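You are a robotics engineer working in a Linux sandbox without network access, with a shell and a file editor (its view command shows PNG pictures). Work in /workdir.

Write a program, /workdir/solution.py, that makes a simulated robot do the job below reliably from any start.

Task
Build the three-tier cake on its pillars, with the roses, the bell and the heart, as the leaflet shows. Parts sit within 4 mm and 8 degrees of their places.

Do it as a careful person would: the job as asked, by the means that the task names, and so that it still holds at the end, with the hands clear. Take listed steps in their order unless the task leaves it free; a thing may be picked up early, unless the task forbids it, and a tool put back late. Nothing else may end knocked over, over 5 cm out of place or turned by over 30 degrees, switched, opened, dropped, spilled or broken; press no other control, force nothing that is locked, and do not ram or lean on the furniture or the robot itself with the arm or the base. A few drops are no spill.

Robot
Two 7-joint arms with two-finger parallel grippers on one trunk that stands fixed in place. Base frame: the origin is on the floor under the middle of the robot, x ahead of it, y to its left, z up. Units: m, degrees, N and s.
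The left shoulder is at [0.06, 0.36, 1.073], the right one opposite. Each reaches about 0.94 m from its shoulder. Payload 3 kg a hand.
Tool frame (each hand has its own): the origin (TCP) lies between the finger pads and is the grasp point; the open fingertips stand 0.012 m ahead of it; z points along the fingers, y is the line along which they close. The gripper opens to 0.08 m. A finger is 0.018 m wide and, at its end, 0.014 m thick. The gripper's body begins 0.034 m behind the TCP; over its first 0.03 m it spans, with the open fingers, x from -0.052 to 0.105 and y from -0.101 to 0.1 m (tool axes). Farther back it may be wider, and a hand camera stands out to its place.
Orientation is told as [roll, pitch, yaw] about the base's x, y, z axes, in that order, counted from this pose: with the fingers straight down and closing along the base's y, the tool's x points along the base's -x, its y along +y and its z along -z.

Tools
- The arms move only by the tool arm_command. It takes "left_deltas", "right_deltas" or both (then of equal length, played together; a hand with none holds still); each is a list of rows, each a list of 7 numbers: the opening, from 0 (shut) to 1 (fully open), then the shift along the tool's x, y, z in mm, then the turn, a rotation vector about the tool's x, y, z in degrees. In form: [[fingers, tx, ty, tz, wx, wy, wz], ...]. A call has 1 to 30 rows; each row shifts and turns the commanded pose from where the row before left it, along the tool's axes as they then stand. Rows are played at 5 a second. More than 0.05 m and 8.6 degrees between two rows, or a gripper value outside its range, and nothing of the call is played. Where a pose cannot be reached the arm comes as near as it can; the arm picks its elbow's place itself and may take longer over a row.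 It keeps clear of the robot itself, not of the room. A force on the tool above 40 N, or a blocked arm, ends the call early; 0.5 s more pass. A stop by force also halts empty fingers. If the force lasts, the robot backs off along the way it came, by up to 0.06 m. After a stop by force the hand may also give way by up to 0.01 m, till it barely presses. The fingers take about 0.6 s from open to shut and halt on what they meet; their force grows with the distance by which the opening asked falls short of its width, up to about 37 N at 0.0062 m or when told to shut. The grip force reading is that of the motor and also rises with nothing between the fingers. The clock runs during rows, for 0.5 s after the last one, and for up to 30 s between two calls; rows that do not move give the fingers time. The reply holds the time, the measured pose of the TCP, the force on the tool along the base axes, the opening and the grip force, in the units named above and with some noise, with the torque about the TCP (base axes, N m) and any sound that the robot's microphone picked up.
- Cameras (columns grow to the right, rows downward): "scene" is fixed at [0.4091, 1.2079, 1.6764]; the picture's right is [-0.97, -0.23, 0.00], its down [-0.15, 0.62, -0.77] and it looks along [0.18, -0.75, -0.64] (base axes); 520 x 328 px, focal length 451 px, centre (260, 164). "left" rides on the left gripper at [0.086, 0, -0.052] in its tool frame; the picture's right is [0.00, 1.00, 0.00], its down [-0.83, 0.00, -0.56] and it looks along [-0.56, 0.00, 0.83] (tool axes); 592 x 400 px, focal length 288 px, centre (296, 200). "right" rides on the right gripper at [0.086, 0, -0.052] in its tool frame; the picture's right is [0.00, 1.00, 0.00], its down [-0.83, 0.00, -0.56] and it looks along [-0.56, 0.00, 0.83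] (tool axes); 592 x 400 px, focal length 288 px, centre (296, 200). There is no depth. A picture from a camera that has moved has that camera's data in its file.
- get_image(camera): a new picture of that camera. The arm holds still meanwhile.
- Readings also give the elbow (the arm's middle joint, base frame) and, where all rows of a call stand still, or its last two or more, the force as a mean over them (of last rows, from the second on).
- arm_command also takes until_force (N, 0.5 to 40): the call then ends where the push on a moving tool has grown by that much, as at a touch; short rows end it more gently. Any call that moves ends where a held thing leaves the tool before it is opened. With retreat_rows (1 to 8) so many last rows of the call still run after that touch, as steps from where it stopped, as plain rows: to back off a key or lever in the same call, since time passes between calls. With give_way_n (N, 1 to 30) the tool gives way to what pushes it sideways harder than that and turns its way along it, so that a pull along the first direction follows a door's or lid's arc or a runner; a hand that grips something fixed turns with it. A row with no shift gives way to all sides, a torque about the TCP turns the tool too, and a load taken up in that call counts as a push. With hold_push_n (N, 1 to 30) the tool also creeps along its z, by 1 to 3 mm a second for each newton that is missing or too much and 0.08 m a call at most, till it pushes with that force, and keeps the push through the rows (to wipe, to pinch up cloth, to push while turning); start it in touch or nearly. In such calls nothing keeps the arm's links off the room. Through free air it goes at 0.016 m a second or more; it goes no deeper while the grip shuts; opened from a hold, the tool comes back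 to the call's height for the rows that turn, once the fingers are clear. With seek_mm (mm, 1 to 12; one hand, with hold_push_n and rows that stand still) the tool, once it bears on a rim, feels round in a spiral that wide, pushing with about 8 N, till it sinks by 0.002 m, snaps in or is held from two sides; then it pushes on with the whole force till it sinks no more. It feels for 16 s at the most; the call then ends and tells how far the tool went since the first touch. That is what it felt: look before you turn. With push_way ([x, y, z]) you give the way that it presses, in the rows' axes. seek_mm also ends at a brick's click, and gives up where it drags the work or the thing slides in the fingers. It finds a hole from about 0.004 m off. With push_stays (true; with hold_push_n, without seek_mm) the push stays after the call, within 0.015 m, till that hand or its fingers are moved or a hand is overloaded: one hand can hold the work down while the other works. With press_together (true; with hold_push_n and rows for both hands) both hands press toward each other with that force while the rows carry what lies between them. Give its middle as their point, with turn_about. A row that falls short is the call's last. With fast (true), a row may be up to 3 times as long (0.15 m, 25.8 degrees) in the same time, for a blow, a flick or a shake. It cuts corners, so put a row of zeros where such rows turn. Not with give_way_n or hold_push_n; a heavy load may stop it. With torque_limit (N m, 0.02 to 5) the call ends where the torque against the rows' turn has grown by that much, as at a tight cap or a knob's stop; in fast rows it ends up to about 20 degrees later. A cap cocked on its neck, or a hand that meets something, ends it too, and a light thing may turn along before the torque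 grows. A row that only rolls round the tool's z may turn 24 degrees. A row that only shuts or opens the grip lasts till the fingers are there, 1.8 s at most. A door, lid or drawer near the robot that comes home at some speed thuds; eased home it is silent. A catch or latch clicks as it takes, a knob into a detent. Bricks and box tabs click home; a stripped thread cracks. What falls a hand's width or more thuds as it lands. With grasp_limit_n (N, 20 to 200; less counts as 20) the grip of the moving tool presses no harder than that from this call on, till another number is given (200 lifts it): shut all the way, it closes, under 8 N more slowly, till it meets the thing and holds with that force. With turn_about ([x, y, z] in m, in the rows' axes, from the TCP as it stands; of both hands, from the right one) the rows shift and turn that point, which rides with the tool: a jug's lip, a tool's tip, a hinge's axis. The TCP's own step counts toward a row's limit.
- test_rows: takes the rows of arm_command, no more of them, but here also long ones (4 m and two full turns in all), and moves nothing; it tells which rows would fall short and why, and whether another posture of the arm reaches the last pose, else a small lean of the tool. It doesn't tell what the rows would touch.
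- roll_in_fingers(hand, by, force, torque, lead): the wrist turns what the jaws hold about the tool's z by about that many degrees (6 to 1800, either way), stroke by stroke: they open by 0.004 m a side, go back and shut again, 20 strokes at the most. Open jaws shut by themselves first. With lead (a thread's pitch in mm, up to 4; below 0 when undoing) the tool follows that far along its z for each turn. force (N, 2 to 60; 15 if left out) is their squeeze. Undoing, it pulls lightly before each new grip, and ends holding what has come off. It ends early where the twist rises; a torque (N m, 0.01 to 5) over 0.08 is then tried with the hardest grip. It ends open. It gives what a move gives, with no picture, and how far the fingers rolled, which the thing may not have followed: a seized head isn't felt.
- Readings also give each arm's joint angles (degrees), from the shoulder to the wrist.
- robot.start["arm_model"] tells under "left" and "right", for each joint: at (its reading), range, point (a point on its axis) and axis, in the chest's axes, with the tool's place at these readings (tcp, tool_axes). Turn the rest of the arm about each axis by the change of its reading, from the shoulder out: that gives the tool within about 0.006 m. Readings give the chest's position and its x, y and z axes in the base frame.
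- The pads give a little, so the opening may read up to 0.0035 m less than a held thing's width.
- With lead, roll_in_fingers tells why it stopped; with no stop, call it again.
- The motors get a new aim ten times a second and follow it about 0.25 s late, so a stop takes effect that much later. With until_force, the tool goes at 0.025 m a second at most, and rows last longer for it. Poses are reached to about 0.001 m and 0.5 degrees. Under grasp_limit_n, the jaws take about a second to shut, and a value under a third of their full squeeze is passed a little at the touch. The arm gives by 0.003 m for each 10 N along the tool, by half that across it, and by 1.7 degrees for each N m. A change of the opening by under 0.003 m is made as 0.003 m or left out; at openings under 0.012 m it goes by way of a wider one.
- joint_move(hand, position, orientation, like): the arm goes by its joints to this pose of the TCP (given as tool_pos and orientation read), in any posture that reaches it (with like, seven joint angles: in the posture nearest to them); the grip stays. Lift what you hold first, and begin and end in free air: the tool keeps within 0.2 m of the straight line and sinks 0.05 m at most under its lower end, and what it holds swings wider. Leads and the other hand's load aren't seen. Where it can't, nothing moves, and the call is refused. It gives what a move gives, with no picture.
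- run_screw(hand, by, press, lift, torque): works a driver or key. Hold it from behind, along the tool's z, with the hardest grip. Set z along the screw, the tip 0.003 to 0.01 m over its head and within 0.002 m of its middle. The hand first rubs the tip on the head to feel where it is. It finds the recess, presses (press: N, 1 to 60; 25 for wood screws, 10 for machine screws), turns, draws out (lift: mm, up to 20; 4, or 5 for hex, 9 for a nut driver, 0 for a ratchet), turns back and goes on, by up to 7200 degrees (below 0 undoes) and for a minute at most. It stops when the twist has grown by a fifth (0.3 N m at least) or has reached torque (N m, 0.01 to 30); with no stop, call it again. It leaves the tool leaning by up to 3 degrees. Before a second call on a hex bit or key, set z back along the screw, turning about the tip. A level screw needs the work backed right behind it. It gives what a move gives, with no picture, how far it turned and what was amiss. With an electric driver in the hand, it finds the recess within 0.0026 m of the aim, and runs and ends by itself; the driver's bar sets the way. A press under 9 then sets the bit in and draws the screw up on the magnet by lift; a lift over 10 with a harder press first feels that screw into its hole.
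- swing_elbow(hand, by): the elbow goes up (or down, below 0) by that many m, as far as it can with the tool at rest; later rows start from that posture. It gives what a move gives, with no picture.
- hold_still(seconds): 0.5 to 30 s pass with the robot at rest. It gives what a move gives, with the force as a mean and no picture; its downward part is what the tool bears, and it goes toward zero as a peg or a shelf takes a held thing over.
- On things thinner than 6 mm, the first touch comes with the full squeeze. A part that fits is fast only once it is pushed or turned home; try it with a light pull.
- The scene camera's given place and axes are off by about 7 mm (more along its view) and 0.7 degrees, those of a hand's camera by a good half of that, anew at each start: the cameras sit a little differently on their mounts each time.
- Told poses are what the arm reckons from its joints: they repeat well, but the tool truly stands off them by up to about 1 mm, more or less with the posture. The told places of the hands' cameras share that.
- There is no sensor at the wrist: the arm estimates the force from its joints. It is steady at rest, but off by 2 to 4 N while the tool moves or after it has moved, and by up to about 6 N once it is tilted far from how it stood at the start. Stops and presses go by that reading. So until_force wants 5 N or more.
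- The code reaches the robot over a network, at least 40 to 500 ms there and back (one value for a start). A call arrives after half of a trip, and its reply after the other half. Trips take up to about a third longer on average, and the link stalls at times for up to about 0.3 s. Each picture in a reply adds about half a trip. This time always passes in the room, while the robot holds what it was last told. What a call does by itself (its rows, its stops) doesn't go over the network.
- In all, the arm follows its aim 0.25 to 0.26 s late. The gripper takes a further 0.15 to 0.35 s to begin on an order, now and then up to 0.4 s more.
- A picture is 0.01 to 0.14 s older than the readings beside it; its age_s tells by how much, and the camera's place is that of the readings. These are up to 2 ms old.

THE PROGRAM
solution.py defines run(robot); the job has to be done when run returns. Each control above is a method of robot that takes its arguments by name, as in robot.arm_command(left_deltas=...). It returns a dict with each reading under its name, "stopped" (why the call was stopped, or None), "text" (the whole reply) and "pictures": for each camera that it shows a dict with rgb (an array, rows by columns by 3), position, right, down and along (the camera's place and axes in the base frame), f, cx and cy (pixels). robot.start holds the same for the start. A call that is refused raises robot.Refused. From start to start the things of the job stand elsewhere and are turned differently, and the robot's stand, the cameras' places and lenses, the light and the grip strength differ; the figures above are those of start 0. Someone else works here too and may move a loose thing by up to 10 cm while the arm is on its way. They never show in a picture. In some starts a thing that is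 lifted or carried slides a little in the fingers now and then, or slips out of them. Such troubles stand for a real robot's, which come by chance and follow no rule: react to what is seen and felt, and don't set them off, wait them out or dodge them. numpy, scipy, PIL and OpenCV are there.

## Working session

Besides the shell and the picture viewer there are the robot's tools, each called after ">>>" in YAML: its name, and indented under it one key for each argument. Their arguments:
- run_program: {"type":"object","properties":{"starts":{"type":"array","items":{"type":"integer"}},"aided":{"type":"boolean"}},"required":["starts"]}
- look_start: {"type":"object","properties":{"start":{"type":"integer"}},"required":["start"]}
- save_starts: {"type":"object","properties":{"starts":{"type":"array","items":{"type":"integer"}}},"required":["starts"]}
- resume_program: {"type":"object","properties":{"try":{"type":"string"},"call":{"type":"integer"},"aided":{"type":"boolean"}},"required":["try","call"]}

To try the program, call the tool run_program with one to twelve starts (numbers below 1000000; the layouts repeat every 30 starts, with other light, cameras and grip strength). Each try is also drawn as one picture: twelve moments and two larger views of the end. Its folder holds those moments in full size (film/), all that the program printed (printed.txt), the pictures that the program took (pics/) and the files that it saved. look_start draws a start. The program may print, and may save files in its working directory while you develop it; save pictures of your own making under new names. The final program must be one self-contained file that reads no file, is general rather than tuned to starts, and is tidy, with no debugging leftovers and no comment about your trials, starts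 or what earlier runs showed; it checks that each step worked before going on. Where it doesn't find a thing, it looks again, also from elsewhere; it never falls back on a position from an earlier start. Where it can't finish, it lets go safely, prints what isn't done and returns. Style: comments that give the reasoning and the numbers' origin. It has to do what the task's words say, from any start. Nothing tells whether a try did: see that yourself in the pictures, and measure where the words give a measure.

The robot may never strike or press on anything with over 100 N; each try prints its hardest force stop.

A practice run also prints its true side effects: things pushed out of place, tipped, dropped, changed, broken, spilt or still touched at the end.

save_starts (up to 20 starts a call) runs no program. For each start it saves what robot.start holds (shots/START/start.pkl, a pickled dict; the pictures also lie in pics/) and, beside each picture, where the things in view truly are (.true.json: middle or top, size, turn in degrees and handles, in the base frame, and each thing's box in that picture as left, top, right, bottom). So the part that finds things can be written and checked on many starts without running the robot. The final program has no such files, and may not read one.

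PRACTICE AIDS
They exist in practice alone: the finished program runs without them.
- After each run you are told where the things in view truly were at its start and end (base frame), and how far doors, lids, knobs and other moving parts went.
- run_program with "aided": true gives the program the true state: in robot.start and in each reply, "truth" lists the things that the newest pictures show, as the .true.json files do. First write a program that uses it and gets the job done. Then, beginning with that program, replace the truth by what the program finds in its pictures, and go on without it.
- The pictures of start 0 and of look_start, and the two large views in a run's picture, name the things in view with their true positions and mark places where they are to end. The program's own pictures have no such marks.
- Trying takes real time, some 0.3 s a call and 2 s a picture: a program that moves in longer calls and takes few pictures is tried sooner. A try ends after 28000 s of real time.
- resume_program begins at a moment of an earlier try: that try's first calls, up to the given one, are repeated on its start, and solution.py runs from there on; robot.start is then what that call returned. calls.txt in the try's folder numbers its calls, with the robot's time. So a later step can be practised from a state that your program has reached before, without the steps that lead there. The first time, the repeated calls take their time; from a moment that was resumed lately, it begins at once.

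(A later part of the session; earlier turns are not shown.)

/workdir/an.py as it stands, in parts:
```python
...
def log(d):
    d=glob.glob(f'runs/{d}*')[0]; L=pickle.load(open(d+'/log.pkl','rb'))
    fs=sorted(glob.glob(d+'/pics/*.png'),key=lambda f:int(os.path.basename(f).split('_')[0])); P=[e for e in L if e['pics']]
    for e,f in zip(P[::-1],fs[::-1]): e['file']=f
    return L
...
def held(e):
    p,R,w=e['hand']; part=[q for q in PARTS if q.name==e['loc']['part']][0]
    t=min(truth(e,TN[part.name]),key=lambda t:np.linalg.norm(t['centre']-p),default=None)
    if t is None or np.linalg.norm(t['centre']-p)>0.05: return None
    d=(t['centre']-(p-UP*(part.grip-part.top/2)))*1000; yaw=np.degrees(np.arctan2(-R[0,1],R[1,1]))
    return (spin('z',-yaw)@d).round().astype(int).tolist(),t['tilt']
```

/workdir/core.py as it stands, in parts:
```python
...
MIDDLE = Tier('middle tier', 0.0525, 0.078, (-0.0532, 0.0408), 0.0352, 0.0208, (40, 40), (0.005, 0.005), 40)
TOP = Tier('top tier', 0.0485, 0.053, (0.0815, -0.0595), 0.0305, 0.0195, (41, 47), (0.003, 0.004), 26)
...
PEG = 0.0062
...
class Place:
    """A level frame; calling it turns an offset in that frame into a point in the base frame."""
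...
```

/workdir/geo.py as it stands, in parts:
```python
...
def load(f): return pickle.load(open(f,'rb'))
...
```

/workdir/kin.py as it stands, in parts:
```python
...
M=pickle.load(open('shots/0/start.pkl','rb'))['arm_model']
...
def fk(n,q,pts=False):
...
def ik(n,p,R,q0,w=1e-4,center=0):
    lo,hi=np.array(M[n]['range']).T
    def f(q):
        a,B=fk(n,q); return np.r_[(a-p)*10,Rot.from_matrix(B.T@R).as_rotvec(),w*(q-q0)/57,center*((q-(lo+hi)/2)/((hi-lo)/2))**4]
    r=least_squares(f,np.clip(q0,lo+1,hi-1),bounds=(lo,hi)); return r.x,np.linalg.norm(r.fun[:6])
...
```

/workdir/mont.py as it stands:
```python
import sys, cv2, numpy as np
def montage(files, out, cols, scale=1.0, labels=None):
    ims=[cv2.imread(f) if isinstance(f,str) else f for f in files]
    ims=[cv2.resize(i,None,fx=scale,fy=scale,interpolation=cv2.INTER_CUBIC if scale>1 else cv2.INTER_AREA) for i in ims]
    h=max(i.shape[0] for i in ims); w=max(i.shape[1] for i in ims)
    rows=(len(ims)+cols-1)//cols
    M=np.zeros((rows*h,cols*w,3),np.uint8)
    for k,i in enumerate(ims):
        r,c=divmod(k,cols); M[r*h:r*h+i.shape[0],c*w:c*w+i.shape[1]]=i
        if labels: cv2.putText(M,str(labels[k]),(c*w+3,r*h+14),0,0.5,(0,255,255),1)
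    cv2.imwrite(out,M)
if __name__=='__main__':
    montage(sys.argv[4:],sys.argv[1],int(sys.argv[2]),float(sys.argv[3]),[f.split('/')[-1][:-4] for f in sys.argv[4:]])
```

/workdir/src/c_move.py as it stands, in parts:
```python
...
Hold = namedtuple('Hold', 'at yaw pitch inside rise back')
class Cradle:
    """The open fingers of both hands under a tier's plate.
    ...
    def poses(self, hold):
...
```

```bash
cd /workdir && cat src/d_job.py
```

```text
# ---------------------------------------------------------------- the job

class Job:
    def __init__(self, robot):
        self.robot = robot
        self.left, self.right = Hand(robot, 'left'), Hand(robot, 'right')
        self.mount = np.zeros(7)
        self.table = 0.74        # a usual height to begin the search with; survey() measures it
        self.edge = None
        self.cake = None         # the top of the highest tier that is in its place
        self.holes = BOTTOM_HOLES
        self.foam = self.foam_home = None
        self.tray = self.tray_home = None
        self.hole_radius = 0.003
        self.hanging = 0.012     # how far the fingers, or the part in them, reach below the TCP

    # ---- looking ----

    def look(self):
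        return View(self.robot.get_image(camera='left')['pictures']['left'], self.mount)

    def travel(self, point, axes):
        """Takes the left hand there over everything on the table."""
        left = self.left
        tallest = self.cake.at[2] + LONG_PILLAR.top - LONG_PILLAR.depth if self.cake else 0
        height = max(tallest + 0.02 + self.hanging, point[2]) if flat(point - left.at) > 0.01 else point[2]
        poses = [(at_height(left.at, height), left.axes)] if left.at[2] < height - 0.005 else []
        yaw = wrapped(np.degrees(np.arctan2(-axes[0, 1], axes[1, 1])) + 30) - 30
        if abs(yaw - left.yaw()) > 150:    # the short way round might lead past the wrist's stop
            poses.append((at_height((left.at + point) / 2, height), upright((yaw + left.yaw()) / 2)))
        if point[2] < height:
            poses.append((at_height(point, height), axes))
        left.move(*poses, (point, axes))

    def locate(self, name, near, offset, find):
        """Finds a thing from `offset` in its own frame; failing that, from higher up and aside."""
        detours = [(-0.06, 0, 0.1), (-0.08, 0.15, 0.14), (-0.08, -0.15, 0.14), (-0.16, 0, 0.14)]
        detour = None
        for _ in range(9):
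            point = near(*offset) + (detour or 0.0)
            self.travel(within_reach(at_height(point, min(point[2], 1.15))), upright(wrapped(near.yaw, 180)))
            place = find(self.look(), near)
            if place is None:
                if not detours:
                    break
                detour = detours.pop(0)
            elif detour is None and flat(place.at - near.at) < 0.03:
                return place
            else:
                near, detour = place, None
        raise Trouble(f'the {name} was not found')

    def locate_tier(self, name, near, pattern):
        def find(view, near):
            match = match_tier(view, pattern, near, 0.3, 5)
            return match and match.place
        return self.locate(name, near, (0, 0, 0.12), find)

    def check_cake(self):
        """Finds the cake again. Roses tell its place less exactly than the bare holes did before."""
        def find(view, near):
            match = match_tier(view, self.holes, near, 0.3, 4, roses=True)
            return match and match.place
        if self.holes is None:
            cake = self.locate_top(self.cake)
        else:
            cake = self.locate('cake', self.cake, (-0.025, 0, 0.16), find)
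        if flat(cake.at - self.cake.at) > 0.002 or abs(cake.yaw - self.cake.yaw) > 2:
            self.cake = cake

    def locate_foam(self):
        def find(view, near):
            match = match_foam(view, near, 0.3)
            return match and match.place
        self.foam = self.locate('foam', self.foam, (-0.06, 0, 0.15), find)

    def locate_tray(self):
        self.tray = self.locate('tray', self.tray, (-0.1, 0, 0.27),
                                lambda view, near: find_tray(view, near, 0.11, 30))

    def survey(self):
        """Finds the bottom tier, and uses its holes to learn how the left camera really sits."""
        self.right.move((RIGHT_PARK, upright(0)))
        guess = Place(at_height(self.left.at + [0.1, 0, 0], self.table + BOTTOM_HEIGHT), 0)
        self.cake = self.locate_tier('bottom tier', guess, BOTTOM_HOLES)
        for _ in range(3):
            sightings = []
            # Turns about two different axes tell the camera's shift from its tilt.
            for yaw, lean, distance in ((0, -8, 0.1), (70, 0, 0.11), (50, 28, 0.1), (0, 30, 0.15),
                                        (-50, 28, 0.1), (-80, 0, 0.11), (0, 0, 0.17)):
                axes = upright(yaw, lean)
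                self.left.move((self.cake.at - distance * axes[:, 2], axes))
                view = self.look()
                match = match_tier(view, BOTTOM_HOLES, self.cake, 0.2, 5)
                if match:
                    sightings.append((view, match))
            if len(sightings) >= 5:
                mount, cake, error = calibrate(sightings, self.cake)
                if error < 1.5:
                    break
            self.cake = self.locate_tier('bottom tier', self.cake, BOTTOM_HOLES)
        else:
            raise Trouble('the camera could not be calibrated')
        self.mount, self.cake, self.table = mount, cake, cake.at[2] - BOTTOM_HEIGHT

        for ahead in (0.2, 0.3, 0.4):
            spot = at_height(cake.at - [ahead + 0.05, 0, 0], self.table)
            self.travel(spot + [0.03, 0, 0.2], upright(0, -30))
            self.edge = find_table_edge(self.look(), spot)
            if self.edge:
                break
        else:
            raise Trouble("the table's edge was not found")

        # The foam and the tray are looked for on either side of the cake.
        self.foam = Place(at_height(cake.at - [0, 0.3, 0], self.table + FOAM_HEIGHT), 0)
        self.locate_foam()
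        self.foam_home = self.foam

    # ---- the foam ----

    def draw_foam_near(self):
        """Draws the foam by a front rose until the left hand reaches all that stands in it."""
        left = self.left
        for _ in range(3):
            self.locate_foam()
            if reach(self.foam(*LONG_PILLAR.slots[-1])) < UPRIGHT_REACH + 0.06:
                return
            slot, shift = plan_foam_drag(self.foam, self.cake.at, self.edge)
            if self.grasp(LARGE_ROSE, slot, 0, lean_for(self.foam(*slot))):
                left.shift(shift, step=0.008)
                self.foam = Place(self.foam.at + shift, self.foam.yaw)
            self.let_go(LARGE_ROSE)
        raise Trouble('the foam could not be drawn near enough')

    def put_foam_back(self):
        """Pushes the foam home with both open fingers, which hold its turn."""
        left, home = self.left, self.foam_home
        left.opening = FULL_OPENING
        for _ in range(4):
            self.locate_foam()
            start = self.foam
            print('foam', home.local(start.at).round(3), round(start.yaw - home.yaw))
            if flat(start.at - home.at) < 0.04 and abs(start.yaw - home.yaw) < 20:
                return
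            way = plan_foam_push(start, home)
            # The line of the push should pass between the fingers and through the foam's middle.
            ahead, aside, _ = start.local(way[-1].at)
            behind = (-FOAM_HALF[0] - 0.009, np.clip(-FOAM_HALF[0] * aside / ahead, -0.04, 0.04), -0.001)
            self.travel(start(*behind) - 0.012 * heading(start.yaw) + 0.03 * UP, upright(start.yaw))
            if left.feel((left.at - 0.03 * UP, left.axes), 0.005):
                left.slide([(place(*behind), upright(place.yaw)) for place in way], 0.005)
                left.shift(-0.01 * heading(way[-1].yaw))
                self.foam = way[-1]
        raise Trouble('the foam is not back in its place')

    # ---- the small parts ----

    def grasp(self, part, slot, turn, lean):
        """Shuts the fingers on the part in the foam; says whether they hold it."""
        left = self.left
        pose = (self.foam(*slot, part.grip - FOAM_DEPTH), upright(self.foam.yaw + turn, lean))
        over = (pose[0] + UP * (part.top - part.grip + 0.02), pose[1])
        left.opening = part.width + 0.018
        height = self.foam.at[2] + LONG_PILLAR.top - FOAM_DEPTH + 0.035
        left.move((at_height(left.at, height), pose[1]), (at_height(pose[0], height), pose[1]), over)
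        self.look()
        if not left.feel(pose, 0.005):
            return False
        if not left.is_at(pose, 0.0008):
            left.move(pose)
        left.pinch(part.width)
        return self.holds(part)

    def holds(self, part):
        return abs(self.left.width - part.width) < 0.004

    def let_go(self, part):
        """Opens just enough to clear the part, but not its neighbours, and rises off it."""
        self.left.grip(part.width + 0.008)
        self.hanging = 0.012
        self.left.shift(UP * (part.top - part.grip + 0.03), step=0.015)

    def take(self, part, slot, turn, lean):
        """Lifts the part out of the foam. Returns where its tip is in the tool's frame."""
        left = self.left
        for _ in range(3):
            self.locate_foam()
            if self.grasp(part, slot, turn, lean):
                tip = left.axes.T @ (self.foam(*slot, -FOAM_DEPTH) - left.at)
                self.hanging = part.grip
                left.shift(UP * (FOAM_DEPTH + 0.014), step=0.006)
                self.look()
                if self.holds(part):
                    return tip * [1, 0, 1]
            self.let_go(part)
        raise Trouble(f'the {part.name} could not be taken')

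    def insert(self, part, hole, turn, lean, tip):
        left = self.left
        nudges = [(0, 0), (0.002, 0), (-0.002, 0), (0, 0.002), (0, -0.002), (0.004, 0), (-0.004, 0)]
        for _ in range(10):
            axes = upright(self.cake.yaw + turn, lean)
            self.travel(self.cake(*hole, 0.02) - axes @ tip, axes)
            holes = find_holes(self.look(), self.cake(*hole), 0.014)
            if not self.holds(part):
                raise Trouble(f'the {part.name} has slipped out')
            if not len(holes):
                self.check_cake()
                continue
            if not nudges:
                break
            mouth = holes[0, :3] - axes @ (tip + [*nudges.pop(0), 0])
            left.settle((mouth + 0.003 * UP, axes))
            if left.feel((mouth - 0.007 * UP, axes), 0.001, 5):
                # A stem that leans in the fingers would bind further down: the rest is left to its
                # weight. The fingertips stay 3 mm over the icing.
                left.feel((mouth - min(0.018, part.grip - 0.015) * UP, axes), 0.003, 5)
                self.let_go(part)
                self.look()
                return
            print('missed', part.name, hole)
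            left.shift(0.012 * UP, step=0.006)
        raise Trouble(f'the {part.name} did not go into its hole')

    def set_part(self, part, slot, hole, pick_turn=0, place_turn=0):
        lean = lean_for(self.foam(*slot), self.cake(*hole))
        self.insert(part, hole, place_turn, lean, self.take(part, slot, pick_turn, lean))

    def set_roses(self, part):
        for slot, hole in zip(part.slots, self.holes[4:8, :2]):
            self.set_part(part, slot, hole)

    def set_long_pillars(self):
        # Far holes first, so the camera never hangs over a pillar; and the pillar nearest to the
        # cake first, as the hand's body reaches over the cake while taking it.
        for slot, hole in zip(LONG_PILLAR.slots, self.holes[:4, :2]):
            self.set_part(LONG_PILLAR, slot, hole)

    def set_short_pillars(self):
        # Only along its diagonal is there room for the fingers between the small roses. At the
        # foam, 45 degrees keep the hand's body away from the middle tier.
        for slot, hole in zip(SHORT_PILLAR.slots, self.holes[:4, :2]):
            self.set_part(SHORT_PILLAR, slot, hole, 45, -45 * np.sign(hole[0] * hole[1]))

    # ---- the tray ----

    def move_tray(self, goal, beside_middle):
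        """Pinches the tray's front wall and slides it to `goal`, keeping clear of the cake."""
        def pinch(tray, lift=0.0):
            # While the middle tier is there, the wall is free only near its right end, and the
            # hand leans to lift its camera over the cake. Fingertips are 6 mm down the wall.
            axes = slanted(tray.yaw - 90, 65) if beside_middle else upright(tray.yaw - 90)
            return tray(0.0013 - TRAY_HALF[0], -0.1045 * beside_middle, 0.0065 + lift), axes

        left = self.left
        for _ in range(3):
            left.opening = 0.026
            self.travel(*pinch(self.tray, 0.025))
            if left.feel(pinch(self.tray), 0.005):
                left.grip(0, grasp_limit_n=200)
                if 0.001 < left.width < 0.006:
                    way = [clear_of_cake(self.tray.towards(goal, share), self.cake.at)
                           for share in np.linspace(0, 1, 17)[1:]]
                    left.move(*map(pinch, way), step=0.012)
                    self.tray = way[-1]
                left.grip(0.026)
            left.shift(0.03 * UP)
            self.locate_tray()
            if flat(self.tray.at - goal.at) < 0.015 and abs(self.tray.yaw - goal.yaw) < 5:
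                return
        raise Trouble('the tray could not be moved')

    def bring_tray(self, yaw, beside_middle):
        """Brings the tray as near to the right arm as the table's edge and the cake allow."""
        if self.tray is None:
            self.tray = Place(at_height(self.cake.at + [0, 0.32, 0], self.table + TRAY_RIM), 0)
        self.locate_tray()
        self.tray_home = self.tray_home or self.tray
        spot = Place([self.edge + OVERHANG_MARGIN, self.cake.at[1], self.tray.at[2]], yaw)
        self.move_tray(clear_of_cake(spot, self.cake.at), beside_middle)

    def put_tray_back(self):
        self.locate_tray()
        self.move_tray(self.tray_home, False)

    # ---- the upper tiers ----

    def sight_tier(self, tier, feet):
        """The middle of the top of a tier whose feet are expected at `feet`, and the place of its feet.

        The top tier's one hole gives its distance by its size, but neither its turn nor its tilt.
        """
        view, top = self.look(), feet.raised(tier.height)
        if tier is MIDDLE:
            match = match_tier(view, MIDDLE_HOLES, top, 0.08, 3)
            if match:
                top, axis = tier_in_space(view, match)
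                return top.at, Place(top.at - tier.height * axis, top.yaw)
        else:
            holes = find_holes(view, top.at, 0.025)
            if len(holes) == 1:
                hole = view.at + (holes[0, :3] - view.at) * self.hole_radius / holes[0, 4]
                self.seen_radius = holes[0, 4]
                return hole, Place(holes[0, :3] - tier.height * UP, feet.yaw)
        raise Trouble(f'the {tier.name} is not where it should be')

    def locate_on_tray(self, tier):
        near = Place(at_height(self.tray(*tier.on_tray), self.table + RISER + tier.height), self.tray.yaw)
        if tier is MIDDLE:
            top = self.locate_tier(tier.name, near, MIDDLE_HOLES)
        else:
            top = self.locate_top(near)
        return Place(top(z=-tier.height), top.yaw)

    def locate_top(self, near):
        def find(view, near):
            holes = find_holes(view, near.at, 0.04)
            return Place(holes[0, :3], near.yaw) if len(holes) == 1 else None
        return self.locate(TOP.name, near, (0.02, 0, 0.07), find)

    def take_up(self, cradle, feet):
        """Slides the fingers under the tier and lifts it off its riser. Returns where it stood."""
        tier, inside = cradle.tier, np.array(cradle.tier.inside)
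        cradle.go(0.03, at=feet(z=-0.002))
        cradle.go(0.02, back=0.025)
        for tries_left in (2, 1, 0):
            _, seen = self.sight_tier(tier, feet)
            feet = Place(at_height(seen.at, feet.at[2]), seen.yaw)
            cradle.go(0.006, at=feet(z=-0.002), yaw=feet.yaw, back=0)
            cradle.go(0.002, inside=inside)
            _, before = self.sight_tier(tier, feet)
            cradle.go(0.003, at=feet(z=0.009))
            _, after = self.sight_tier(tier, cradle.feet())
            lean = after.at - before.at
            print(tier.name, 'pushed', (1000 * (before.at - feet.at)).round(1), 'lean', (1000 * lean).round(1))
            if flat(lean) < 0.0014 or tier is MIDDLE or not tries_left:
                break
            # Its top leans toward a finger that has not got in far enough.
            cradle.go(0.003, at=feet(z=-0.002))
            cradle.go(0.003, inside=(-0.001, -0.001))
            inside[np.argmin([lean @ heading(feet.yaw + turn) for turn in cradle.turns])] += 0.0012
        # Clear of the riser, the hands flatten a little, which parts their cameras, and go in fully.
        cradle.go(0.006, at=feet(z=0.02), pitch=np.clip(tier.carrying, np.subtract(tier.pitch, 8), 90))
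        cradle.go(0.002, inside=(Cradle.SNUG, Cradle.SNUG))
        cradle.go(0.012, at=feet(z=0.07), pitch=(tier.carrying, tier.carrying))
        self.sight_tier(tier, cradle.feet())
        if tier is TOP:
            self.hole_radius = self.seen_radius
        return feet

    def set_down(self, cradle, seat):
        """Lowers the tier's sockets onto the pegs and draws the fingers out from under it."""
        tier, hover = cradle.tier, PEG + 0.003
        # The right fingers are over roses and stay above them. The left ones, between roses, go on
        # down, so the tier drops onto the pegs on their side first.
        over_roses = cradle.depth() - tier.room + 0.0003
        for x, y, yaw in ((0, 0, 0), (0, 0, 2.5), (0, 0, -2.5), (0.002, 0, 0), (-0.002, 0, 0),
                          (0, 0.002, 0), (0, -0.002, 0), (0, 0, 5), (0, 0, -5)):
            cradle.go(0.004, at=at_height(cradle.hold.at, seat.at[2] + hover), rise=(0, 0))
            for _ in range(3):
                _, seen = self.sight_tier(tier, cradle.feet())
                off, turn = at_height(seat(x, y) - seen.at, 0), seat.yaw + yaw - seen.yaw
                if flat(off) < 0.0006 and abs(turn) < 0.7:
                    break
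                cradle.go(0.002, at=cradle.hold.at + off, yaw=cradle.hold.yaw + turn)
            cradle.go(0.0015, rise=(over_roses - hover, over_roses - hover))
            cradle.go(0.0015, rise=(-0.0005 - hover, over_roses - hover))
            top, _ = self.sight_tier(tier, seat.raised(0.003))
            print(tier.name, 'down', (1000 * (top - seat(z=tier.height))).round(1))
            cradle.go(0.002, inside=(-0.003, -0.01))
            top, _ = self.sight_tier(tier, seat)
            print(tier.name, 'free', (1000 * (top - seat(z=tier.height))).round(1))
            if top[2] < seat.at[2] + tier.height + PEG / 2 and flat(top - seat.at) < 0.005:
                return
            cradle.go(0.002, rise=(-0.002 - hover, over_roses - 0.001 - hover))
            cradle.go(0.002, inside=(Cradle.SNUG, Cradle.SNUG))
        raise Trouble(f'the {tier.name} did not go onto its pillars')

    def centre(self, cradle, seat):
        """On their way out the right fingers drag the tier to the end of its 2 mm of play. Their
        ends push its plate back to the middle, while the left camera watches from above."""
        tier, way = cradle.tier, heading(cradle.hold.yaw + cradle.turns[1])
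        ahead, _, up = spin('y', tier.carrying) @ ([0.012, 0, 0] - Cradle.CORNER[::-1])
        cradle.go(0.006, back=0.025)
        cradle.go(0.02, at=seat.at, rise=(0.09, PLATE - up), inside=(-0.02, -ahead - 0.007), back=0)
        depth = -0.001
        for _ in range(4):
            _, feet = self.sight_tier(tier, seat)
            short = (seat.at - feet.at) @ way
            print(tier.name, 'short', (1000 * short).round(1), (1000 * (feet.at - seat.at)).round(1))
            if short < 0.0007:
                break
            if cradle.hold.inside[1] > -ahead - 0.006:
                depth = min(depth + short, 0.002)
            cradle.go(0.0015, inside=(-0.02, depth - ahead))
        cradle.go(0.006, inside=(-0.02, -ahead - 0.015))

    def set_tier(self, tier, turns, postures):
        self.check_cake()
        feet, seat = self.locate_on_tray(tier), self.cake.raised(tier.storey)
        cradle = Cradle((self.left, self.right), tier, turns,
                        Hold(feet(z=0.08), feet.yaw, tier.pitch, (-0.001, -0.001), (0, 0), 0.08))
        self.left.opening = self.right.opening = FULL_OPENING
        self.travel(at_height(cradle.aims[0][0], 1.0), upright(feet.yaw + turns[0] + 180))
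        self.left.swing(cradle.aims[0], postures[0])
        self.right.move((RIGHT_READY, upright(0)))
        self.right.swing(cradle.aims[1], postures[1])

        self.take_up(cradle, feet)
        high = seat(z=PEG + 0.03)
        cradle.go(0.012, at=at_height(cradle.hold.at, high[2]))
        cradle.go(0.012, at=high, yaw=seat.yaw)
        self.sight_tier(tier, cradle.feet())
        self.set_down(cradle, seat)
        self.centre(cradle, seat)
        self.cake = seat.raised(tier.height)

        cradle.go(0.03, rise=(0.03, 0.01), inside=(-0.01, -0.02), back=0.13)
        self.right.shift(0.05 * UP)
        self.right.swing((RIGHT_READY, upright(0)), self.right.first_posture)
        self.right.move((RIGHT_PARK, upright(0)))
        self.left.shift(0.05 * UP)
        self.left.swing((within_reach(self.left.at), upright(60)), self.left.first_posture)

    def set_middle_tier(self):
        self.bring_tray(35, True)
        self.set_tier(MIDDLE, (-98, 42), ([-41, 30, 9, 134, 72, 48, 22], [29, 80, 40, 66, -60, 9, -180]))
        self.holes = MIDDLE_HOLES
        self.cake = self.locate_tier(MIDDLE.name, self.cake, self.holes)

    def set_top_tier(self):
        turn = min(65, 66 - self.cake.yaw)
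        self.bring_tray(15 - turn, False)
        self.set_tier(TOP, (turn - 150, turn), ([-12, 49, -5, 94, 40, 80, 25], [55, 76, -2, 51, -72, 18, -91]))
        self.holes = None
        self.cake = self.locate_top(self.cake)

    def steps(self):
        return [
            ('finding the bottom tier', self.survey),
            ('drawing the foam nearer', self.draw_foam_near),
            ('the bell', lambda: self.set_part(BELL, BELL.slots[0], (0, 0))),
            ('the large roses', lambda: self.set_roses(LARGE_ROSE)),
            ('the long pillars', self.set_long_pillars),
            ('the middle tier', self.set_middle_tier),
            ('the small roses', lambda: self.set_roses(SMALL_ROSE)),
            ('the short pillars', self.set_short_pillars),
            ('the top tier', self.set_top_tier),
            ('the heart', lambda: self.set_part(HEART, HEART.slots[0], (0, 0), 90, 90)),
            ('putting the tray back', self.put_tray_back),
            ('putting the foam back', self.put_foam_back),
        ]


def run(robot):
    job = Job(robot)
    steps = job.steps()
    for index, (name, step) in enumerate(steps):
        try:
            step()
        except (Trouble, robot.Refused) as trouble:
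            print(f'Stopped: {trouble}. Not done: ' + ', '.join(name for name, _ in steps[index:]))
            return
    job.travel(np.array([0.45, 0.3, 1.1]), upright(0))
    print('The cake is built.')
```

```bash
cd /workdir && cat src/z_dev.py && cat an.py && cat tip.py && cat kin.py && ls runs | tail -30 && nproc
```

```text
# ======== development hooks ========
import pickle as _pk, sys as _sys, traceback as _tb
_run = run
class _Spy:
    def __init__(s, robot):
        s._r = robot; s.start = robot.start; s.Refused = robot.Refused; s.log = []; s.n = 0; s.job = None
    def __getattr__(s, name):
        f = getattr(s._r, name)
        def call(**kw):
            s.n += 1
            fr = _sys._getframe(1); st = []
            while fr and fr.f_code.co_name != 'run':
                if fr.f_code.co_name not in ('<lambda>', 'play', 'call'): st.append(f'{fr.f_code.co_name}')
                fr = fr.f_back
            rep = f(**kw); j = s.job
            e = {k: v for k, v in rep.items() if k != 'pictures'}
            e.update(n=s.n, call=name, stack=st, kw=kw, pics={c: {k: v for k, v in p.items() if k != 'rgb'} for c, p in rep.get('pictures', {}).items()})
            if j:
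                e['state'] = {k: ((v.at, v.yaw) if isinstance(v, Place) else v) for k, v in vars(j).items() if isinstance(v, (Place, float, np.ndarray, str, int))}
                e['hand'] = (j.left.at, j.left.axes, j.left.width)
                fr = _sys._getframe(1); e['loc'] = {}
                while fr and fr.f_code.co_name != 'run':
                    if 'cradle' in fr.f_locals: c = fr.f_locals['cradle']; e['cradle'] = (tuple(c.hold), c.aims)
                    for k in ('part', 'slot', 'hole', 'tier', 'lean'):
                        if k in fr.f_locals and k not in e['loc']:
                            v = fr.f_locals[k]; e['loc'][k] = v.name if hasattr(v, 'name') else v
                    fr = fr.f_back
            s.log.append(e)
            if rep.get('stopped') and 'feel' not in st: print(' ', s.n, st[1:3], e.get('loc', {}).get('part', ''), rep['stopped'][:70], np.round(rep.get('left_force', 0)))
            return rep
        return call
_init = Job.__init__
def _newinit(s, robot):
    _init(s, robot); robot.job = s
Job.__init__ = _newinit
_steps = Job.steps
def _newsteps(s):
    steps = _steps(s)
    if _RESUME:
        for k, v in _RESUME[1].items(): setattr(s, k, Place(*v) if isinstance(v, tuple) else v)
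        s.holes = BOTTOM_HOLES if s.holes[0, 0] > 0.03 else MIDDLE_HOLES
        s.left.opening = min(s.left.width, 0.08); s.left.first_posture = [6, 7, 5, 120, 0, 53, 11]; s.right.first_posture = [6, -20, 7, 137, 3, 62, 11]
        steps = steps[_RESUME[0]:]
    def wrap(name, f):
        def g():
            s.step = name
            f()
        return name, g
    return [wrap(*x) for x in steps[:_LAST]]
Job.steps = _newsteps
def run(robot):
    spy = _Spy(robot)
    try: _run(spy)
    except Exception: print(_tb.format_exc()[-900:])
    _pk.dump(spy.log, open('log.pkl', 'wb')); print('calls', spy.n)
import pickle,glob,os,cv2,numpy as np
from core import *
from mont import montage
np.set_printoptions(precision=4,suppress=True,linewidth=170)
def log(d):
    d=glob.glob(f'runs/{d}*')[0]; L=pickle.load(open(d+'/log.pkl','rb'))
    fs=sorted(glob.glob(d+'/pics/*.png'),key=lambda f:int(os.path.basename(f).split('_')[0])); P=[e for e in L if e['pics']]
    for e,f in zip(P[::-1],fs[::-1]): e['file']=f
    return L
def view(e):
    c=list(e['pics'])[0]; return View(dict(e['pics'][c],rgb=cv2.imread(e['file'])[...,::-1].copy()),e['state']['mount'])
def pics(L,*keys): return [e for e in L if e['pics'] and all(k in e['stack'] for k in keys)]
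def show(es,out='v/a.png',cols=4,sc=0.7,crop=None):
    ims=[cv2.imread(e['file'])[::-1,::-1].copy() for e in es]
    if crop: ims=[i[crop[0]:crop[1],crop[2]:crop[3]].copy() for i in ims]
    montage(ims,out,cols,sc,[str(e['n']) for e in es])
def truth(e,name): return [t for t in e.get('truth',[]) if name in t['name']]
def pose(e,h): return np.array(e[h+'_tool_pos']),Rotation.from_euler('xyz',e[h+'_orientation'],degrees=True).as_matrix()@FINGERS_DOWN
def cradle_report(d,name):
    L=log(d)
    for e,f in zip(L,L[1:]):
        if 'cradle' in e and 'cradle' in f and e['stack'][0]=='go' and e['loc']['tier'].startswith(name) and truth(e,name+' cake'):
            t=truth(e,name+' cake')[0]; aims=f['cradle'][3]; o=''
            for h,a in zip(('left','right'),aims):
                p,R=pose(e,h); o+=f" {h[0]} {((p-a[0])*1000).round(1)} {np.degrees(Rotation.from_matrix(a[1].T@R).magnitude()):.1f} F{np.round(e[h+'_force']).astype(int)}"
            tier=MIDDLE if name=='middle' else TOP; rim=np.sqrt(tier.plate**2-tier.opening**2/4); a=aims[0]; z=a[1][:,2]*[1,1,0]; z/=np.linalg.norm(z)
            c=a[0]+a[1]@[0.009,0,0.012-tier.under+f['cradle'][2]]+rim*z+UP*(tier.height/2-FEET)
            print(e['n'],((t['centre']-c)*1000).round().astype(int),t['yaw'],t['tilt'],o,'j6',round(e['right_joint angles'][5]),(e['stopped'] or '')[:30])
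TN={'large rose':'large sugar','small rose':'small sugar','bell':'bell','heart':'heart','short pillar':'short pillar','long pillar':'long pillar'}
def held(e):
    p,R,w=e['hand']; part=[q for q in PARTS if q.name==e['loc']['part']][0]
    t=min(truth(e,TN[part.name]),key=lambda t:np.linalg.norm(t['centre']-p),default=None)
    if t is None or np.linalg.norm(t['centre']-p)>0.05: return None
    d=(t['centre']-(p-UP*(part.grip-part.top/2)))*1000; yaw=np.degrees(np.arctan2(-R[0,1],R[1,1]))
    return (spin('z',-yaw)@d).round().astype(int).tolist(),t['tilt']
from an import *
import time
def find_tip(view, near, hole):
    """How far a stem's tip is beside and above `near`, by the edges of its pencil shape, or None."""
    cell, side = 0.0003, np.cross(UP, near - view.at) / flat(near - view.at)
    grid = near + cell * (np.arange(-75, 65)[:, None, None] * UP + np.arange(-40, 41)[:, None] * side)
    face = np.log(np.dstack([view.sample(colour, grid) for colour in view.rgb.T.swapaxes(1, 2) + 10.0]))
    # White on cream differs more in hue than in brightness.
    face = cv2.GaussianBlur(3 * face - 2 * face.mean(2, keepdims=True), (0, 0), 1.3)
    slope = np.stack(np.gradient(face, axis=(0, 1)), -1)
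    outline = np.array(TIP_OUTLINE[hole]) / cell
    rows, columns = np.mgrid[15:95, 24:57]
    scores = []
    for way in (1, -1):
        for start, end in zip(outline * [1, way], outline[1:] * [1, way]):
            along = (end - start) / np.linalg.norm(end - start)
            edge = np.linalg.norm(slope @ [along[1], -along[0]], axis=2) - np.linalg.norm(slope @ along, axis=2)
            edge = np.sqrt(np.clip(edge, 0, 0.1))
            scores.append(np.mean([edge[rows + i, columns + j]
                                   for i, j in np.linspace(start, end, 12).round().astype(int)], 0))
    score = np.prod(scores, 0) ** 0.5
    best = np.argmax(score)
    return grid[rows.flat[best], columns.flat[best]] - near, score.max(), side, score
TIP_OUTLINE={SMALL:[(-0.0005,0.0006),(0.0023,0.0025),(0.009,0.0025)],LARGE:[(-0.0025,0.001),(0.0035,0.0048),(0.013,0.005)]}
if __name__=='__main__':
    res=[]
    for s in (0,3,10,12,14,16,17,19,20,25):
        L=log(f'033_start{s}')
        for e in pics(L):
            if e['stack'][1] not in('take','insert'): continue
            part=[q for q in PARTS if q.name==e['loc']['part']][0]; v=view(e); p,R,w=e['hand']
            if w>part.width+0.004: continue
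            if e['stack'][1]=='take':
                foam=Place(*e['state']['foam']); h=find_holes(v,foam(*e['loc']['slot']),0.014)
                loc=R.T@(at_height(h[0] if len(h) else foam(*e['loc']['slot']),p[2]-part.grip)-p)
            d,sc,side,S=find_tip(v,p+R@loc,part.hole)
            k=e['stack'][1]=='insert'; x=np.array([d@side,d[2]])*1000
            if not k: x0=x
            res.append((s,e['n'],PARTS.index(part),k,*x,sc,*(x-x0)))
    r=np.array(res); np.save('tip.npy',r)
    for i,part in enumerate(PARTS):
        for k in (0,1):
            q=r[(r[:,2]==i)&(r[:,3]==k)]; print(part.name,k,len(q),'med',np.median(q[:,4:6],0).round(1),'mad',(1.48*np.median(abs(q[:,4:6]-np.median(q[:,4:6],0)),0)).round(1),'score',np.percentile(q[:,6],[0,50]).round(3),'dlt',np.median(q[:,7:],0).round(1))
    print(r[(abs(r[:,4])>1.4)|(abs(r[:,5])>2)|(abs(r[:,7:]).max(1)>1.3)].round(3))
import numpy as np,pickle
from scipy.spatial.transform import Rotation as Rot
from scipy.optimize import least_squares
from lib0 import ori,axes
M=pickle.load(open('shots/0/start.pkl','rb'))['arm_model']
CH=np.array([0,0,1.073])
def fk(n,q,pts=False):
    m=M[n]; R=np.eye(3); t=np.zeros(3); P=[]
    for a,p,qi,q0 in zip(m['axis'],m['point'],q,m['at']):
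        a=np.array(a);p=np.array(p); P.append(R@p+t+CH)
        Q=Rot.from_rotvec(a/np.linalg.norm(a)*(qi-q0),degrees=True).as_matrix()
        t=t+R@(p-Q@p); R=R@Q
    A=np.array(m['tool_axes']).T
    if pts: return P
    return R@m['tcp']+t+CH,R@A
def ik(n,p,R,q0,w=1e-4,center=0):
    lo,hi=np.array(M[n]['range']).T
    def f(q):
        a,B=fk(n,q); return np.r_[(a-p)*10,Rot.from_matrix(B.T@R).as_rotvec(),w*(q-q0)/57,center*((q-(lo+hi)/2)/((hi-lo)/2))**4]
    r=least_squares(f,np.clip(q0,lo+1,hi-1),bounds=(lo,hi)); return r.x,np.linalg.norm(r.fun[:6])
def sols(n,p,R,k=25):
    lo,hi=np.array(M[n]['range']).T; out=[]; rng=np.random.default_rng(0)
    for i in range(k):
        q,e=ik(n,np.array(p),R,lo+(hi-lo)*rng.uniform(0.15,0.85,7),0,0.01)
        if e<3e-3 and not any(np.abs(q-o).max()<12 for o in out): out.append(q)
    for q in sorted(out,key=lambda q:-min((q-lo).min(),(hi-q).min())):
        P=fk(n,q,True); print('   ',q.round().astype(int).tolist(),'margin',round(min((q-lo).min(),(hi-q).min())),'elbow',P[3].round(2),'wrist',P[4].round(2))
if __name__=='__main__':
    for s in (1,-1):
        for name,p,z,x in [('pinch',[0.52,0.55,0.776],[1,0,0],[0,s,0]),('mid',[0.65,0.2,0.87],[1,0,0],[0,s,0]),('top',[0.73,0.255,0.95],[0,-1,0],[s,0,0])]:
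            print(name,s); sols('left',p,axes(z,x),14)
026_start0
026_start12
026_start19
026_start25
027_start0
028_start0
029_start0
030_start0
031_start0
032_start0
032_start12
032_start19
032_start25
033_start0
033_start1
033_start10
033_start12
033_start14
033_start16
033_start17
033_start19
033_start20
033_start25
033_start3
033_start7
034_start0
034_start16
035_start10
035_start16
035_start20
2
```

```bash
cd /workdir && cat > t20.py <<'E'
from an import *
for s in (16,20):
    L=log(f'033_start{s}')
    for e in L:
        if e['stack'] and any(k in e['stack'] for k in ('take','insert')) and e['pics'] and 'locate' not in e['stack'] and e['stack'][1]!='grasp':
            print(s,e['n'],e['stack'][1],e['loc']['part'],round(e['hand'][2]*1000,1),held(e))
E
python3 t20.py | awk '{print}' | head -70; ls runs/033_start20; sed -n 1,5p runs/033_start20/calls.txt
```

```text
16 43 take bell 24.1 None
16 45 insert bell 24.1 None
16 52 insert bell 24.1 None
16 61 insert bell 32.8 None
16 70 take large rose 30.2 ([0, -1, 1], 4)
16 72 insert large rose 30.2 ([0, 0, -1], 4)
16 78 insert large rose 30.2 ([0, 0, 0], 3)
16 84 insert large rose 29.9 ([-1, -1, 0], 2)
16 92 insert large rose 30.2 ([-2, 0, 3], 6)
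16 100 insert large rose 38.2 ([4, 0, -27], 85)
16 108 take large rose 29.2 ([-1, 0, -1], 4)
16 110 insert large rose 29.2 ([-1, 0, 0], 4)
16 116 insert large rose 38.2 None
16 125 take large rose 29.9 ([-1, 0, 0], 2)
16 127 insert large rose 29.9 ([-1, 1, 0], 2)
16 134 insert large rose 38.2 None
16 143 take large rose 30.2 ([0, -1, -1], 2)
16 145 insert large rose 30.2 ([0, 0, 0], 3)
16 152 insert large rose 38.2 None
16 161 take long pillar 20.2 ([1, 0, 0], 0)
16 163 insert long pillar 20.2 ([1, 1, 0], 0)
16 169 insert long pillar 28.1 None
16 177 take long pillar 20.2 ([0, 0, 0], 1)
16 179 insert long pillar 20.2 ([0, 0, 0], 1)
16 186 insert long pillar 28.1 None
16 195 take long pillar 20.2 ([0, 0, 0], 0)
16 197 insert long pillar 20.2 ([0, 0, -1], 1)
16 203 insert long pillar 28.1 None
16 211 take long pillar 20.2 None
16 213 insert long pillar 20.2 None
16 220 insert long pillar 28.1 None
16 291 take small rose 22.0 ([0, -1, 0], 2)
16 293 insert small rose 22.0 ([0, 0, -1], 2)
16 299 insert small rose 29.9 None
16 307 take small rose 22.0 ([0, 0, -1], 1)
16 309 insert small rose 22.0 ([0, 0, -1], 1)
16 316 insert small rose 29.9 None
16 324 take small rose 22.0 ([-1, 0, -2], 2)
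16 326 insert small rose 22.0 ([-1, 0, -1], 2)
16 333 insert small rose 29.9 None
16 341 take small rose 22.0 None
16 343 insert small rose 22.0 None
16 349 insert small rose 29.9 None
16 357 take short pillar 16.6 ([0, 0, 0], 0)
16 359 insert short pillar 16.6 ([0, 0, -1], 0)
16 365 insert short pillar 25.6 None
16 374 take short pillar 16.6 ([0, 0, -1], 0)
16 376 insert short pillar 16.6 ([0, 0, -4], 0)
16 383 insert short pillar 25.6 None
16 391 take short pillar 16.6 ([-1, 0, -1], 0)
16 393 insert short pillar 16.6 ([-1, 0, -1], 0)
16 399 insert short pillar 25.6 None
16 408 take short pillar 16.6 None
16 410 insert short pillar 16.6 None
16 416 insert short pillar 25.6 None
16 485 take heart 6.1 None
16 487 insert heart 6.1 None
16 494 insert heart 14.0 None
20 47 take bell 24.4 None
20 49 insert bell 24.4 None
20 57 insert bell 32.3 None
20 65 take large rose 30.0 ([0, -1, -1], 4)
20 67 insert large rose 30.0 ([1, -1, 0], 5)
20 73 insert large rose 37.6 None
20 82 take large rose 30.0 ([0, -1, -1], 3)
20 84 insert large rose 30.0 ([0, -1, -1], 3)
20 90 insert large rose 38.0 None
20 98 take large rose 30.0 ([-1, -1, -1], 2)
20 100 insert large rose 30.0 ([0, -1, -2], 2)
20 106 insert large rose 38.0 None
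calls.txt
film
film.png
log.pkl
pics
printed.txt
solution.py
1 2.5 s arm_command
2 4.3 s arm_command
3 4.6 s get_image
4 6.3 s arm_command
5 6.6 s get_image
```

```bash
cd /workdir && cat > t20.py <<'E'
from an import *
L=log('033_start20')
es=[e for e in L if 'loc' in e and e['loc'].get('part')=='long pillar']
for e in es[-45:]:
    if e['pics'] and 'locate' in e['stack']: continue
    p,R,w=e['hand']
    print(e['n'],e['stack'][:3],e.get('clock'),np.round(p,3),round(w*1000,1),e.get('left_grasp_force'),held(e) if e['pics'] else '')
E
python3 t20.py | head -24
```

```text
180 ['look', 'grasp', 'take'] None [ 0.716 -0.114  0.855] 38.0 None None
181 ['feel', 'grasp', 'take'] 286.2 [ 0.716 -0.114  0.855] 38.0 0.0 
182 ['grip', 'pinch', 'grasp'] 288.4 [ 0.717 -0.112  0.818] 38.0 20.8 
183 ['move', 'shift', 'take'] 291.0 [ 0.717 -0.112  0.817] 20.1 20.0 
184 ['look', 'take', 'set_part'] None [ 0.717 -0.112  0.847] 18.5 None None
185 ['move', 'travel', 'insert'] 294.9 [ 0.717 -0.112  0.847] 18.5 20.0 
186 ['look', 'insert', 'set_part'] None [0.71  0.201 0.9  ] 18.5 None None
187 ['move', 'travel', 'locate'] 297.0 [0.71  0.201 0.9  ] 18.5 19.8 
189 ['move', 'travel', 'insert'] 299.3 [0.722 0.236 0.967] 18.5 19.9 
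190 ['look', 'insert', 'set_part'] None [0.709 0.201 0.9  ] 18.5 None None
191 ['move', 'travel', 'locate'] 301.6 [0.709 0.201 0.9  ] 18.5 19.6 
193 ['move', 'travel', 'insert'] 303.9 [0.722 0.237 0.966] 18.5 20.0 
194 ['look', 'insert', 'set_part'] None [0.709 0.201 0.9  ] 18.5 None None
195 ['move', 'travel', 'locate'] 306.3 [0.709 0.201 0.9  ] 18.5 20.2 
197 ['move', 'travel', 'insert'] 308.6 [0.722 0.236 0.967] 18.5 20.2 
198 ['look', 'insert', 'set_part'] None [0.709 0.201 0.9  ] 18.5 None None
199 ['move', 'travel', 'locate'] 310.8 [0.709 0.201 0.9  ] 18.5 19.9 
201 ['move', 'travel', 'insert'] 313.1 [0.722 0.236 0.967] 18.5 19.8 
202 ['look', 'insert', 'set_part'] None [0.709 0.202 0.899] 18.5 None None
203 ['move', 'travel', 'locate'] 315.4 [0.709 0.202 0.899] 18.5 19.9 
205 ['move', 'travel', 'insert'] 317.8 [0.722 0.237 0.967] 18.5 19.6 
206 ['look', 'insert', 'set_part'] None [0.709 0.2   0.901] 18.5 None None
207 ['move', 'travel', 'locate'] 319.9 [0.709 0.2   0.901] 18.5 19.3 
209 ['move', 'travel', 'insert'] 322.3 [0.721 0.237 0.967] 18.5 19.8 
```

```bash
cd /workdir && ls shots | wc -l && python3 - <<'E'
import json,glob,pickle,numpy as np
f=glob.glob('shots/0/pics/*.true.json'); print(f)
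t=json.load(open([x for x in f if 'scene' in x][0])); print(type(t), (t if isinstance(t,list) else list(t))[:2])
from kin import *
print(np.array(M['left']['range']).tolist()); print(np.array(M['right']['range']).tolist())
P=fk('left',M['left']['at'],True); print(np.round(P,3))
E
cat t9.py | head -30; cat stub.py
```

```text
30
['shots/0/pics/000_scene.true.json', 'shots/0/pics/000_right.true.json', 'shots/0/pics/000_left.true.json']
<class 'dict'> ['time_s', 'things']
[[-164.0, 164.0], [-99.0, 99.0], [-164.0, 164.0], [6.0, 174.0], [-164.0, 164.0], [-33.0, 179.0], [-209.0, 119.0]]
[[-164.0, 164.0], [-99.0, 99.0], [-164.0, 164.0], [6.0, 174.0], [-164.0, 164.0], [-33.0, 179.0], [-209.0, 119.0]]
[[0.06  0.36  1.073]
 [0.06  0.36  1.073]
 [0.099 0.356 1.387]
 [0.179 0.34  1.376]
 [0.529 0.271 1.213]
 [0.529 0.271 1.213]
 [0.616 0.254 1.106]]
import pickle,json,time
exec(open('src/a_base.py').read()+open('src/b_see.py').read())
lay=pickle.load(open('lay.pkl','rb'))
for i in range(30):
    s=pickle.load(open(f'shots/{i}/start.pkl','rb')); v=View(s['pictures']['left'],np.zeros(7)); t=time.time()
    m=match_tier(v,BOTTOM_HOLES,Place([0.7,0.2,0.8065],0),0.3,5); C=lay[i]['C']
    o=f'{i} '+(f'n{len(m.seen)} {((m.place.at-C[0])[:2]*1000).round()} {m.place.yaw-C[1]:.1f}' if m else 'none')
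    e=find_table_edge(v,np.array([0.52,0.2,0.74])); o+=f' edge {e and round(e,3)}'
    for c in ('left','right'):
        f=match_foam(View(s['pictures'][c],np.zeros(7)),Place([0.7,-0.1,0.76],0),0.3)
        o+=f' | {len(f.seen)} {f.place.at[:2].round(3)} {f.place.yaw:.1f} e{f.error*1000:.1f}' if f else ' | -'
    M=Place(lay[i]['M'][0],lay[i]['M'][1]); tc=M(0.0545,-0.0405); tc[2]=0.752
    r=find_tray(v,Place(tc+[0.02,-0.02,0],0),0.06,25); o+=f' tray {find_tray.score:.3f}'+(f' {((r.at-tc)[:2]*1000).round()} {r.yaw-M.yaw:.1f}' if r else '')
    print(o,round(time.time()-t,1))
from core import *
import pickle
class R:
    class Refused(Exception): pass
    def __init__(s):
        s.start=pickle.load(open('shots/0/start.pkl','rb')); s.p={h:[np.array(s.start[h+'_tool_pos']),FINGERS_DOWN.copy(),0.08] for h in('left','right')}; s.rows=0
    def rep(s):
        r={'stopped':None}
        for h,(p,R_,w) in s.p.items():
            r[h+'_tool_pos']=p.tolist(); r[h+'_orientation']=Rotation.from_matrix(R_@FINGERS_DOWN).as_euler('xyz',degrees=True).tolist(); r[h+'_width']=w; r[h+'_force']=[0,0,0]
        return r
    def arm_command(s,**k):
        for h in s.p:
            rows=k.get(h+'_deltas',[]); assert len(rows)<=30
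            for r in rows:
                assert np.linalg.norm(r[1:4])<=50 and np.linalg.norm(r[4:])<=8.6 and 0<=r[0]<=1,r
                p,R_,w=s.p[h]; s.p[h]=[p+R_@r[1:4]/1000,R_@Rotation.from_rotvec(r[4:],degrees=True).as_matrix(),r[0]*0.08]; s.rows+=1
        return s.rep()
    def joint_move(s,hand,position,orientation,like):
        s.p[hand][:2]=[np.array(position),Rotation.from_euler('xyz',orientation,degrees=True).as_matrix()@FINGERS_DOWN]; return s.rep()
if __name__=='__main__':
    r=R(); j=Job(r); seat=Place([0.716,0.183,0.842],3)
    c=Cradle((j.left,j.right),MIDDLE,(-98,42),Hold(seat(z=0.0092),3,(40,40),(-0.003,-0.01),(-0.0097,-0.004),0))
    for h,a in zip(c.hands,c.aims): h.swing(a,[0]*7)
    j.sight_tier=lambda t,f:(None,Place(f.at-0.002*heading(45),0))
    j.centre(c,seat); print(j.left.at,j.right.at,r.rows); j.left.pinch(0.006)
```

```bash
cd /workdir && cat > t21.py <<'E'
from an import *
import kin
lay=pickle.load(open('lay.pkl','rb'))
for i in range(30):
    C=lay[i]['C']; yaw=C[1]; o=f'{i:2d} {C[0][0]:.3f} {C[0][1]:.3f} {yaw:5.1f}'
    for tier,z,turns,post in ((MIDDLE,0.8065,(-98,42),([-41, 30, 9, 134, 72, 48, 22], [29, 80, 40, 66, -60, 9, -180])),(TOP,0.8942,(min(65,66-yaw)-150,min(65,66-yaw)),([-12, 49, -5, 94, 40, 80, 25], [55, 76, -2, 51, -72, 18, -91]))):
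        seat=Place([C[0][0],C[0][1],z+tier.storey],yaw); c=Cradle.__new__(Cradle); c.tier=tier; c.turns=turns
        p=(tier.carrying,)*2
        for name,h in (('high',Hold(seat(z=PEG+0.03),yaw,p,(.0055,.0055),(0,0),0)),('raised',Hold(seat.at,yaw,p,(-.02,-.02),(0.09,0),0))):
            for n,pose_,q0 in zip(('left','right'),c.poses(h),post):
                if name=='raised' and n=='right': continue
                q,e=kin.ik(n,pose_[0],pose_[1],np.array(q0,float),1e-3,0.003); o+=f' {name[0]}{n[0]} j4={q[3]:3.0f}'+('!' if e>3e-3 else ' ')
        o+=' |'
    print(o)
E
python3 t21.py
```

```text
 0 0.716 0.183   3.0 hl j4= 93  hr j4= 82  rl j4= 93  | hl j4=103  hr j4= 35! rl j4=103  |
 1 0.738 0.193  -9.0 hl j4= 71  hr j4= 78  rl j4= 68  | hl j4= 88  hr j4= 38  rl j4= 86  |
 2 0.712 0.213  -5.0 hl j4= 85  hr j4= 80  rl j4= 83  | hl j4= 98  hr j4= 42  rl j4= 97  |
 3 0.759 0.196   2.0 hl j4= 79  hr j4= 73  rl j4= 78  | hl j4= 92  hr j4= 37! rl j4= 92  |
 4 0.729 0.196   6.0 hl j4= 93  hr j4= 78  rl j4= 92  | hl j4=100  hr j4= 35! rl j4=100  |
 5 0.746 0.196  -6.0 hl j4= 72  hr j4= 75  rl j4= 70  | hl j4= 88  hr j4= 35! rl j4= 87  |
 6 0.717 0.214  -9.0 hl j4= 78  hr j4= 79  rl j4= 75  | hl j4= 93  hr j4= 57  rl j4= 91  |
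 7 0.727 0.200  -9.0 hl j4= 75  hr j4= 79  rl j4= 72  | hl j4= 91  hr j4= 52  rl j4= 89  |
 8 0.746 0.221   3.0 hl j4= 84  hr j4= 72  rl j4= 82  | hl j4= 95  hr j4= 39! rl j4= 95  |
 9 0.746 0.209   1.0 hl j4= 82  hr j4= 73  rl j4= 80  | hl j4= 95  hr j4= 36! rl j4= 95  |
10 0.734 0.204  13.0 hl j4= 98  hr j4= 79  rl j4= 99  | hl j4= 98  hr j4= 35! rl j4= 98  |
11 0.736 0.226   5.0 hl j4= 89  hr j4= 73  rl j4= 88  | hl j4= 97  hr j4= 37! rl j4= 97  |
12 0.726 0.225   4.0 hl j4= 90  hr j4= 74  rl j4= 90  | hl j4=100  hr j4= 36! rl j4= 99  |
13 0.719 0.188  -6.0 hl j4= 82  hr j4= 83  rl j4= 80  | hl j4= 96  hr j4= 56  rl j4= 95  |
14 0.748 0.233  -2.0 hl j4= 76  hr j4= 69  rl j4= 74  | hl j4= 91  hr j4= 64  rl j4= 90  |
15 0.735 0.214  -8.0 hl j4= 73  hr j4= 75  rl j4= 70  | hl j4= 89  hr j4= 36! rl j4= 87  |
16 0.742 0.186   7.0 hl j4= 90  hr j4= 78  rl j4= 90  | hl j4= 96  hr j4= 35! rl j4= 97  |
17 0.715 0.208 -15.0 hl j4= 71  hr j4= 81  rl j4= 66  | hl j4= 87  hr j4= 66  rl j4= 85  |
18 0.730 0.215   3.0 hl j4= 89  hr j4= 75  rl j4= 88  | hl j4= 99  hr j4= 35! rl j4= 99  |
19 0.745 0.204  14.0 hl j4= 96  hr j4= 77  rl j4= 97  | hl j4= 95  hr j4= 36! rl j4= 95  |
20 0.747 0.235  -2.0 hl j4= 76  hr j4= 69  rl j4= 74  | hl j4= 91  hr j4= 64  rl j4= 90  |
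21 0.761 0.201   3.0 hl j4= 79  hr j4= 72  rl j4= 78  | hl j4= 91  hr j4= 38! rl j4= 91  |
22 0.746 0.192   0.0 hl j4= 81  hr j4= 75  rl j4= 80  | hl j4= 94  hr j4= 35! rl j4= 94  |
23 0.745 0.206  -3.0 hl j4= 77  hr j4= 73  rl j4= 75  | hl j4= 92  hr j4= 36! rl j4= 91  |
24 0.743 0.218  -1.0 hl j4= 80  hr j4= 72  rl j4= 78  | hl j4= 94  hr j4= 38! rl j4= 93  |
25 0.765 0.182   2.0 hl j4= 77  hr j4= 74  rl j4= 76  | hl j4= 90  hr j4= 36! rl j4= 91  |
26 0.730 0.197  -3.0 hl j4= 82  hr j4= 78  rl j4= 80  | hl j4= 96  hr j4= 35! rl j4= 95  |
27 0.757 0.196   1.0 hl j4= 78  hr j4= 73  rl j4= 77  | hl j4= 92  hr j4= 36! rl j4= 93  |
28 0.715 0.194  -9.0 hl j4= 80  hr j4= 83  rl j4= 77  | hl j4= 94  hr j4= 75  rl j4= 93  |
29 0.723 0.192   4.0 hl j4= 92  hr j4= 79  rl j4= 92  | hl j4=101  hr j4= 35! rl j4=101  |
```

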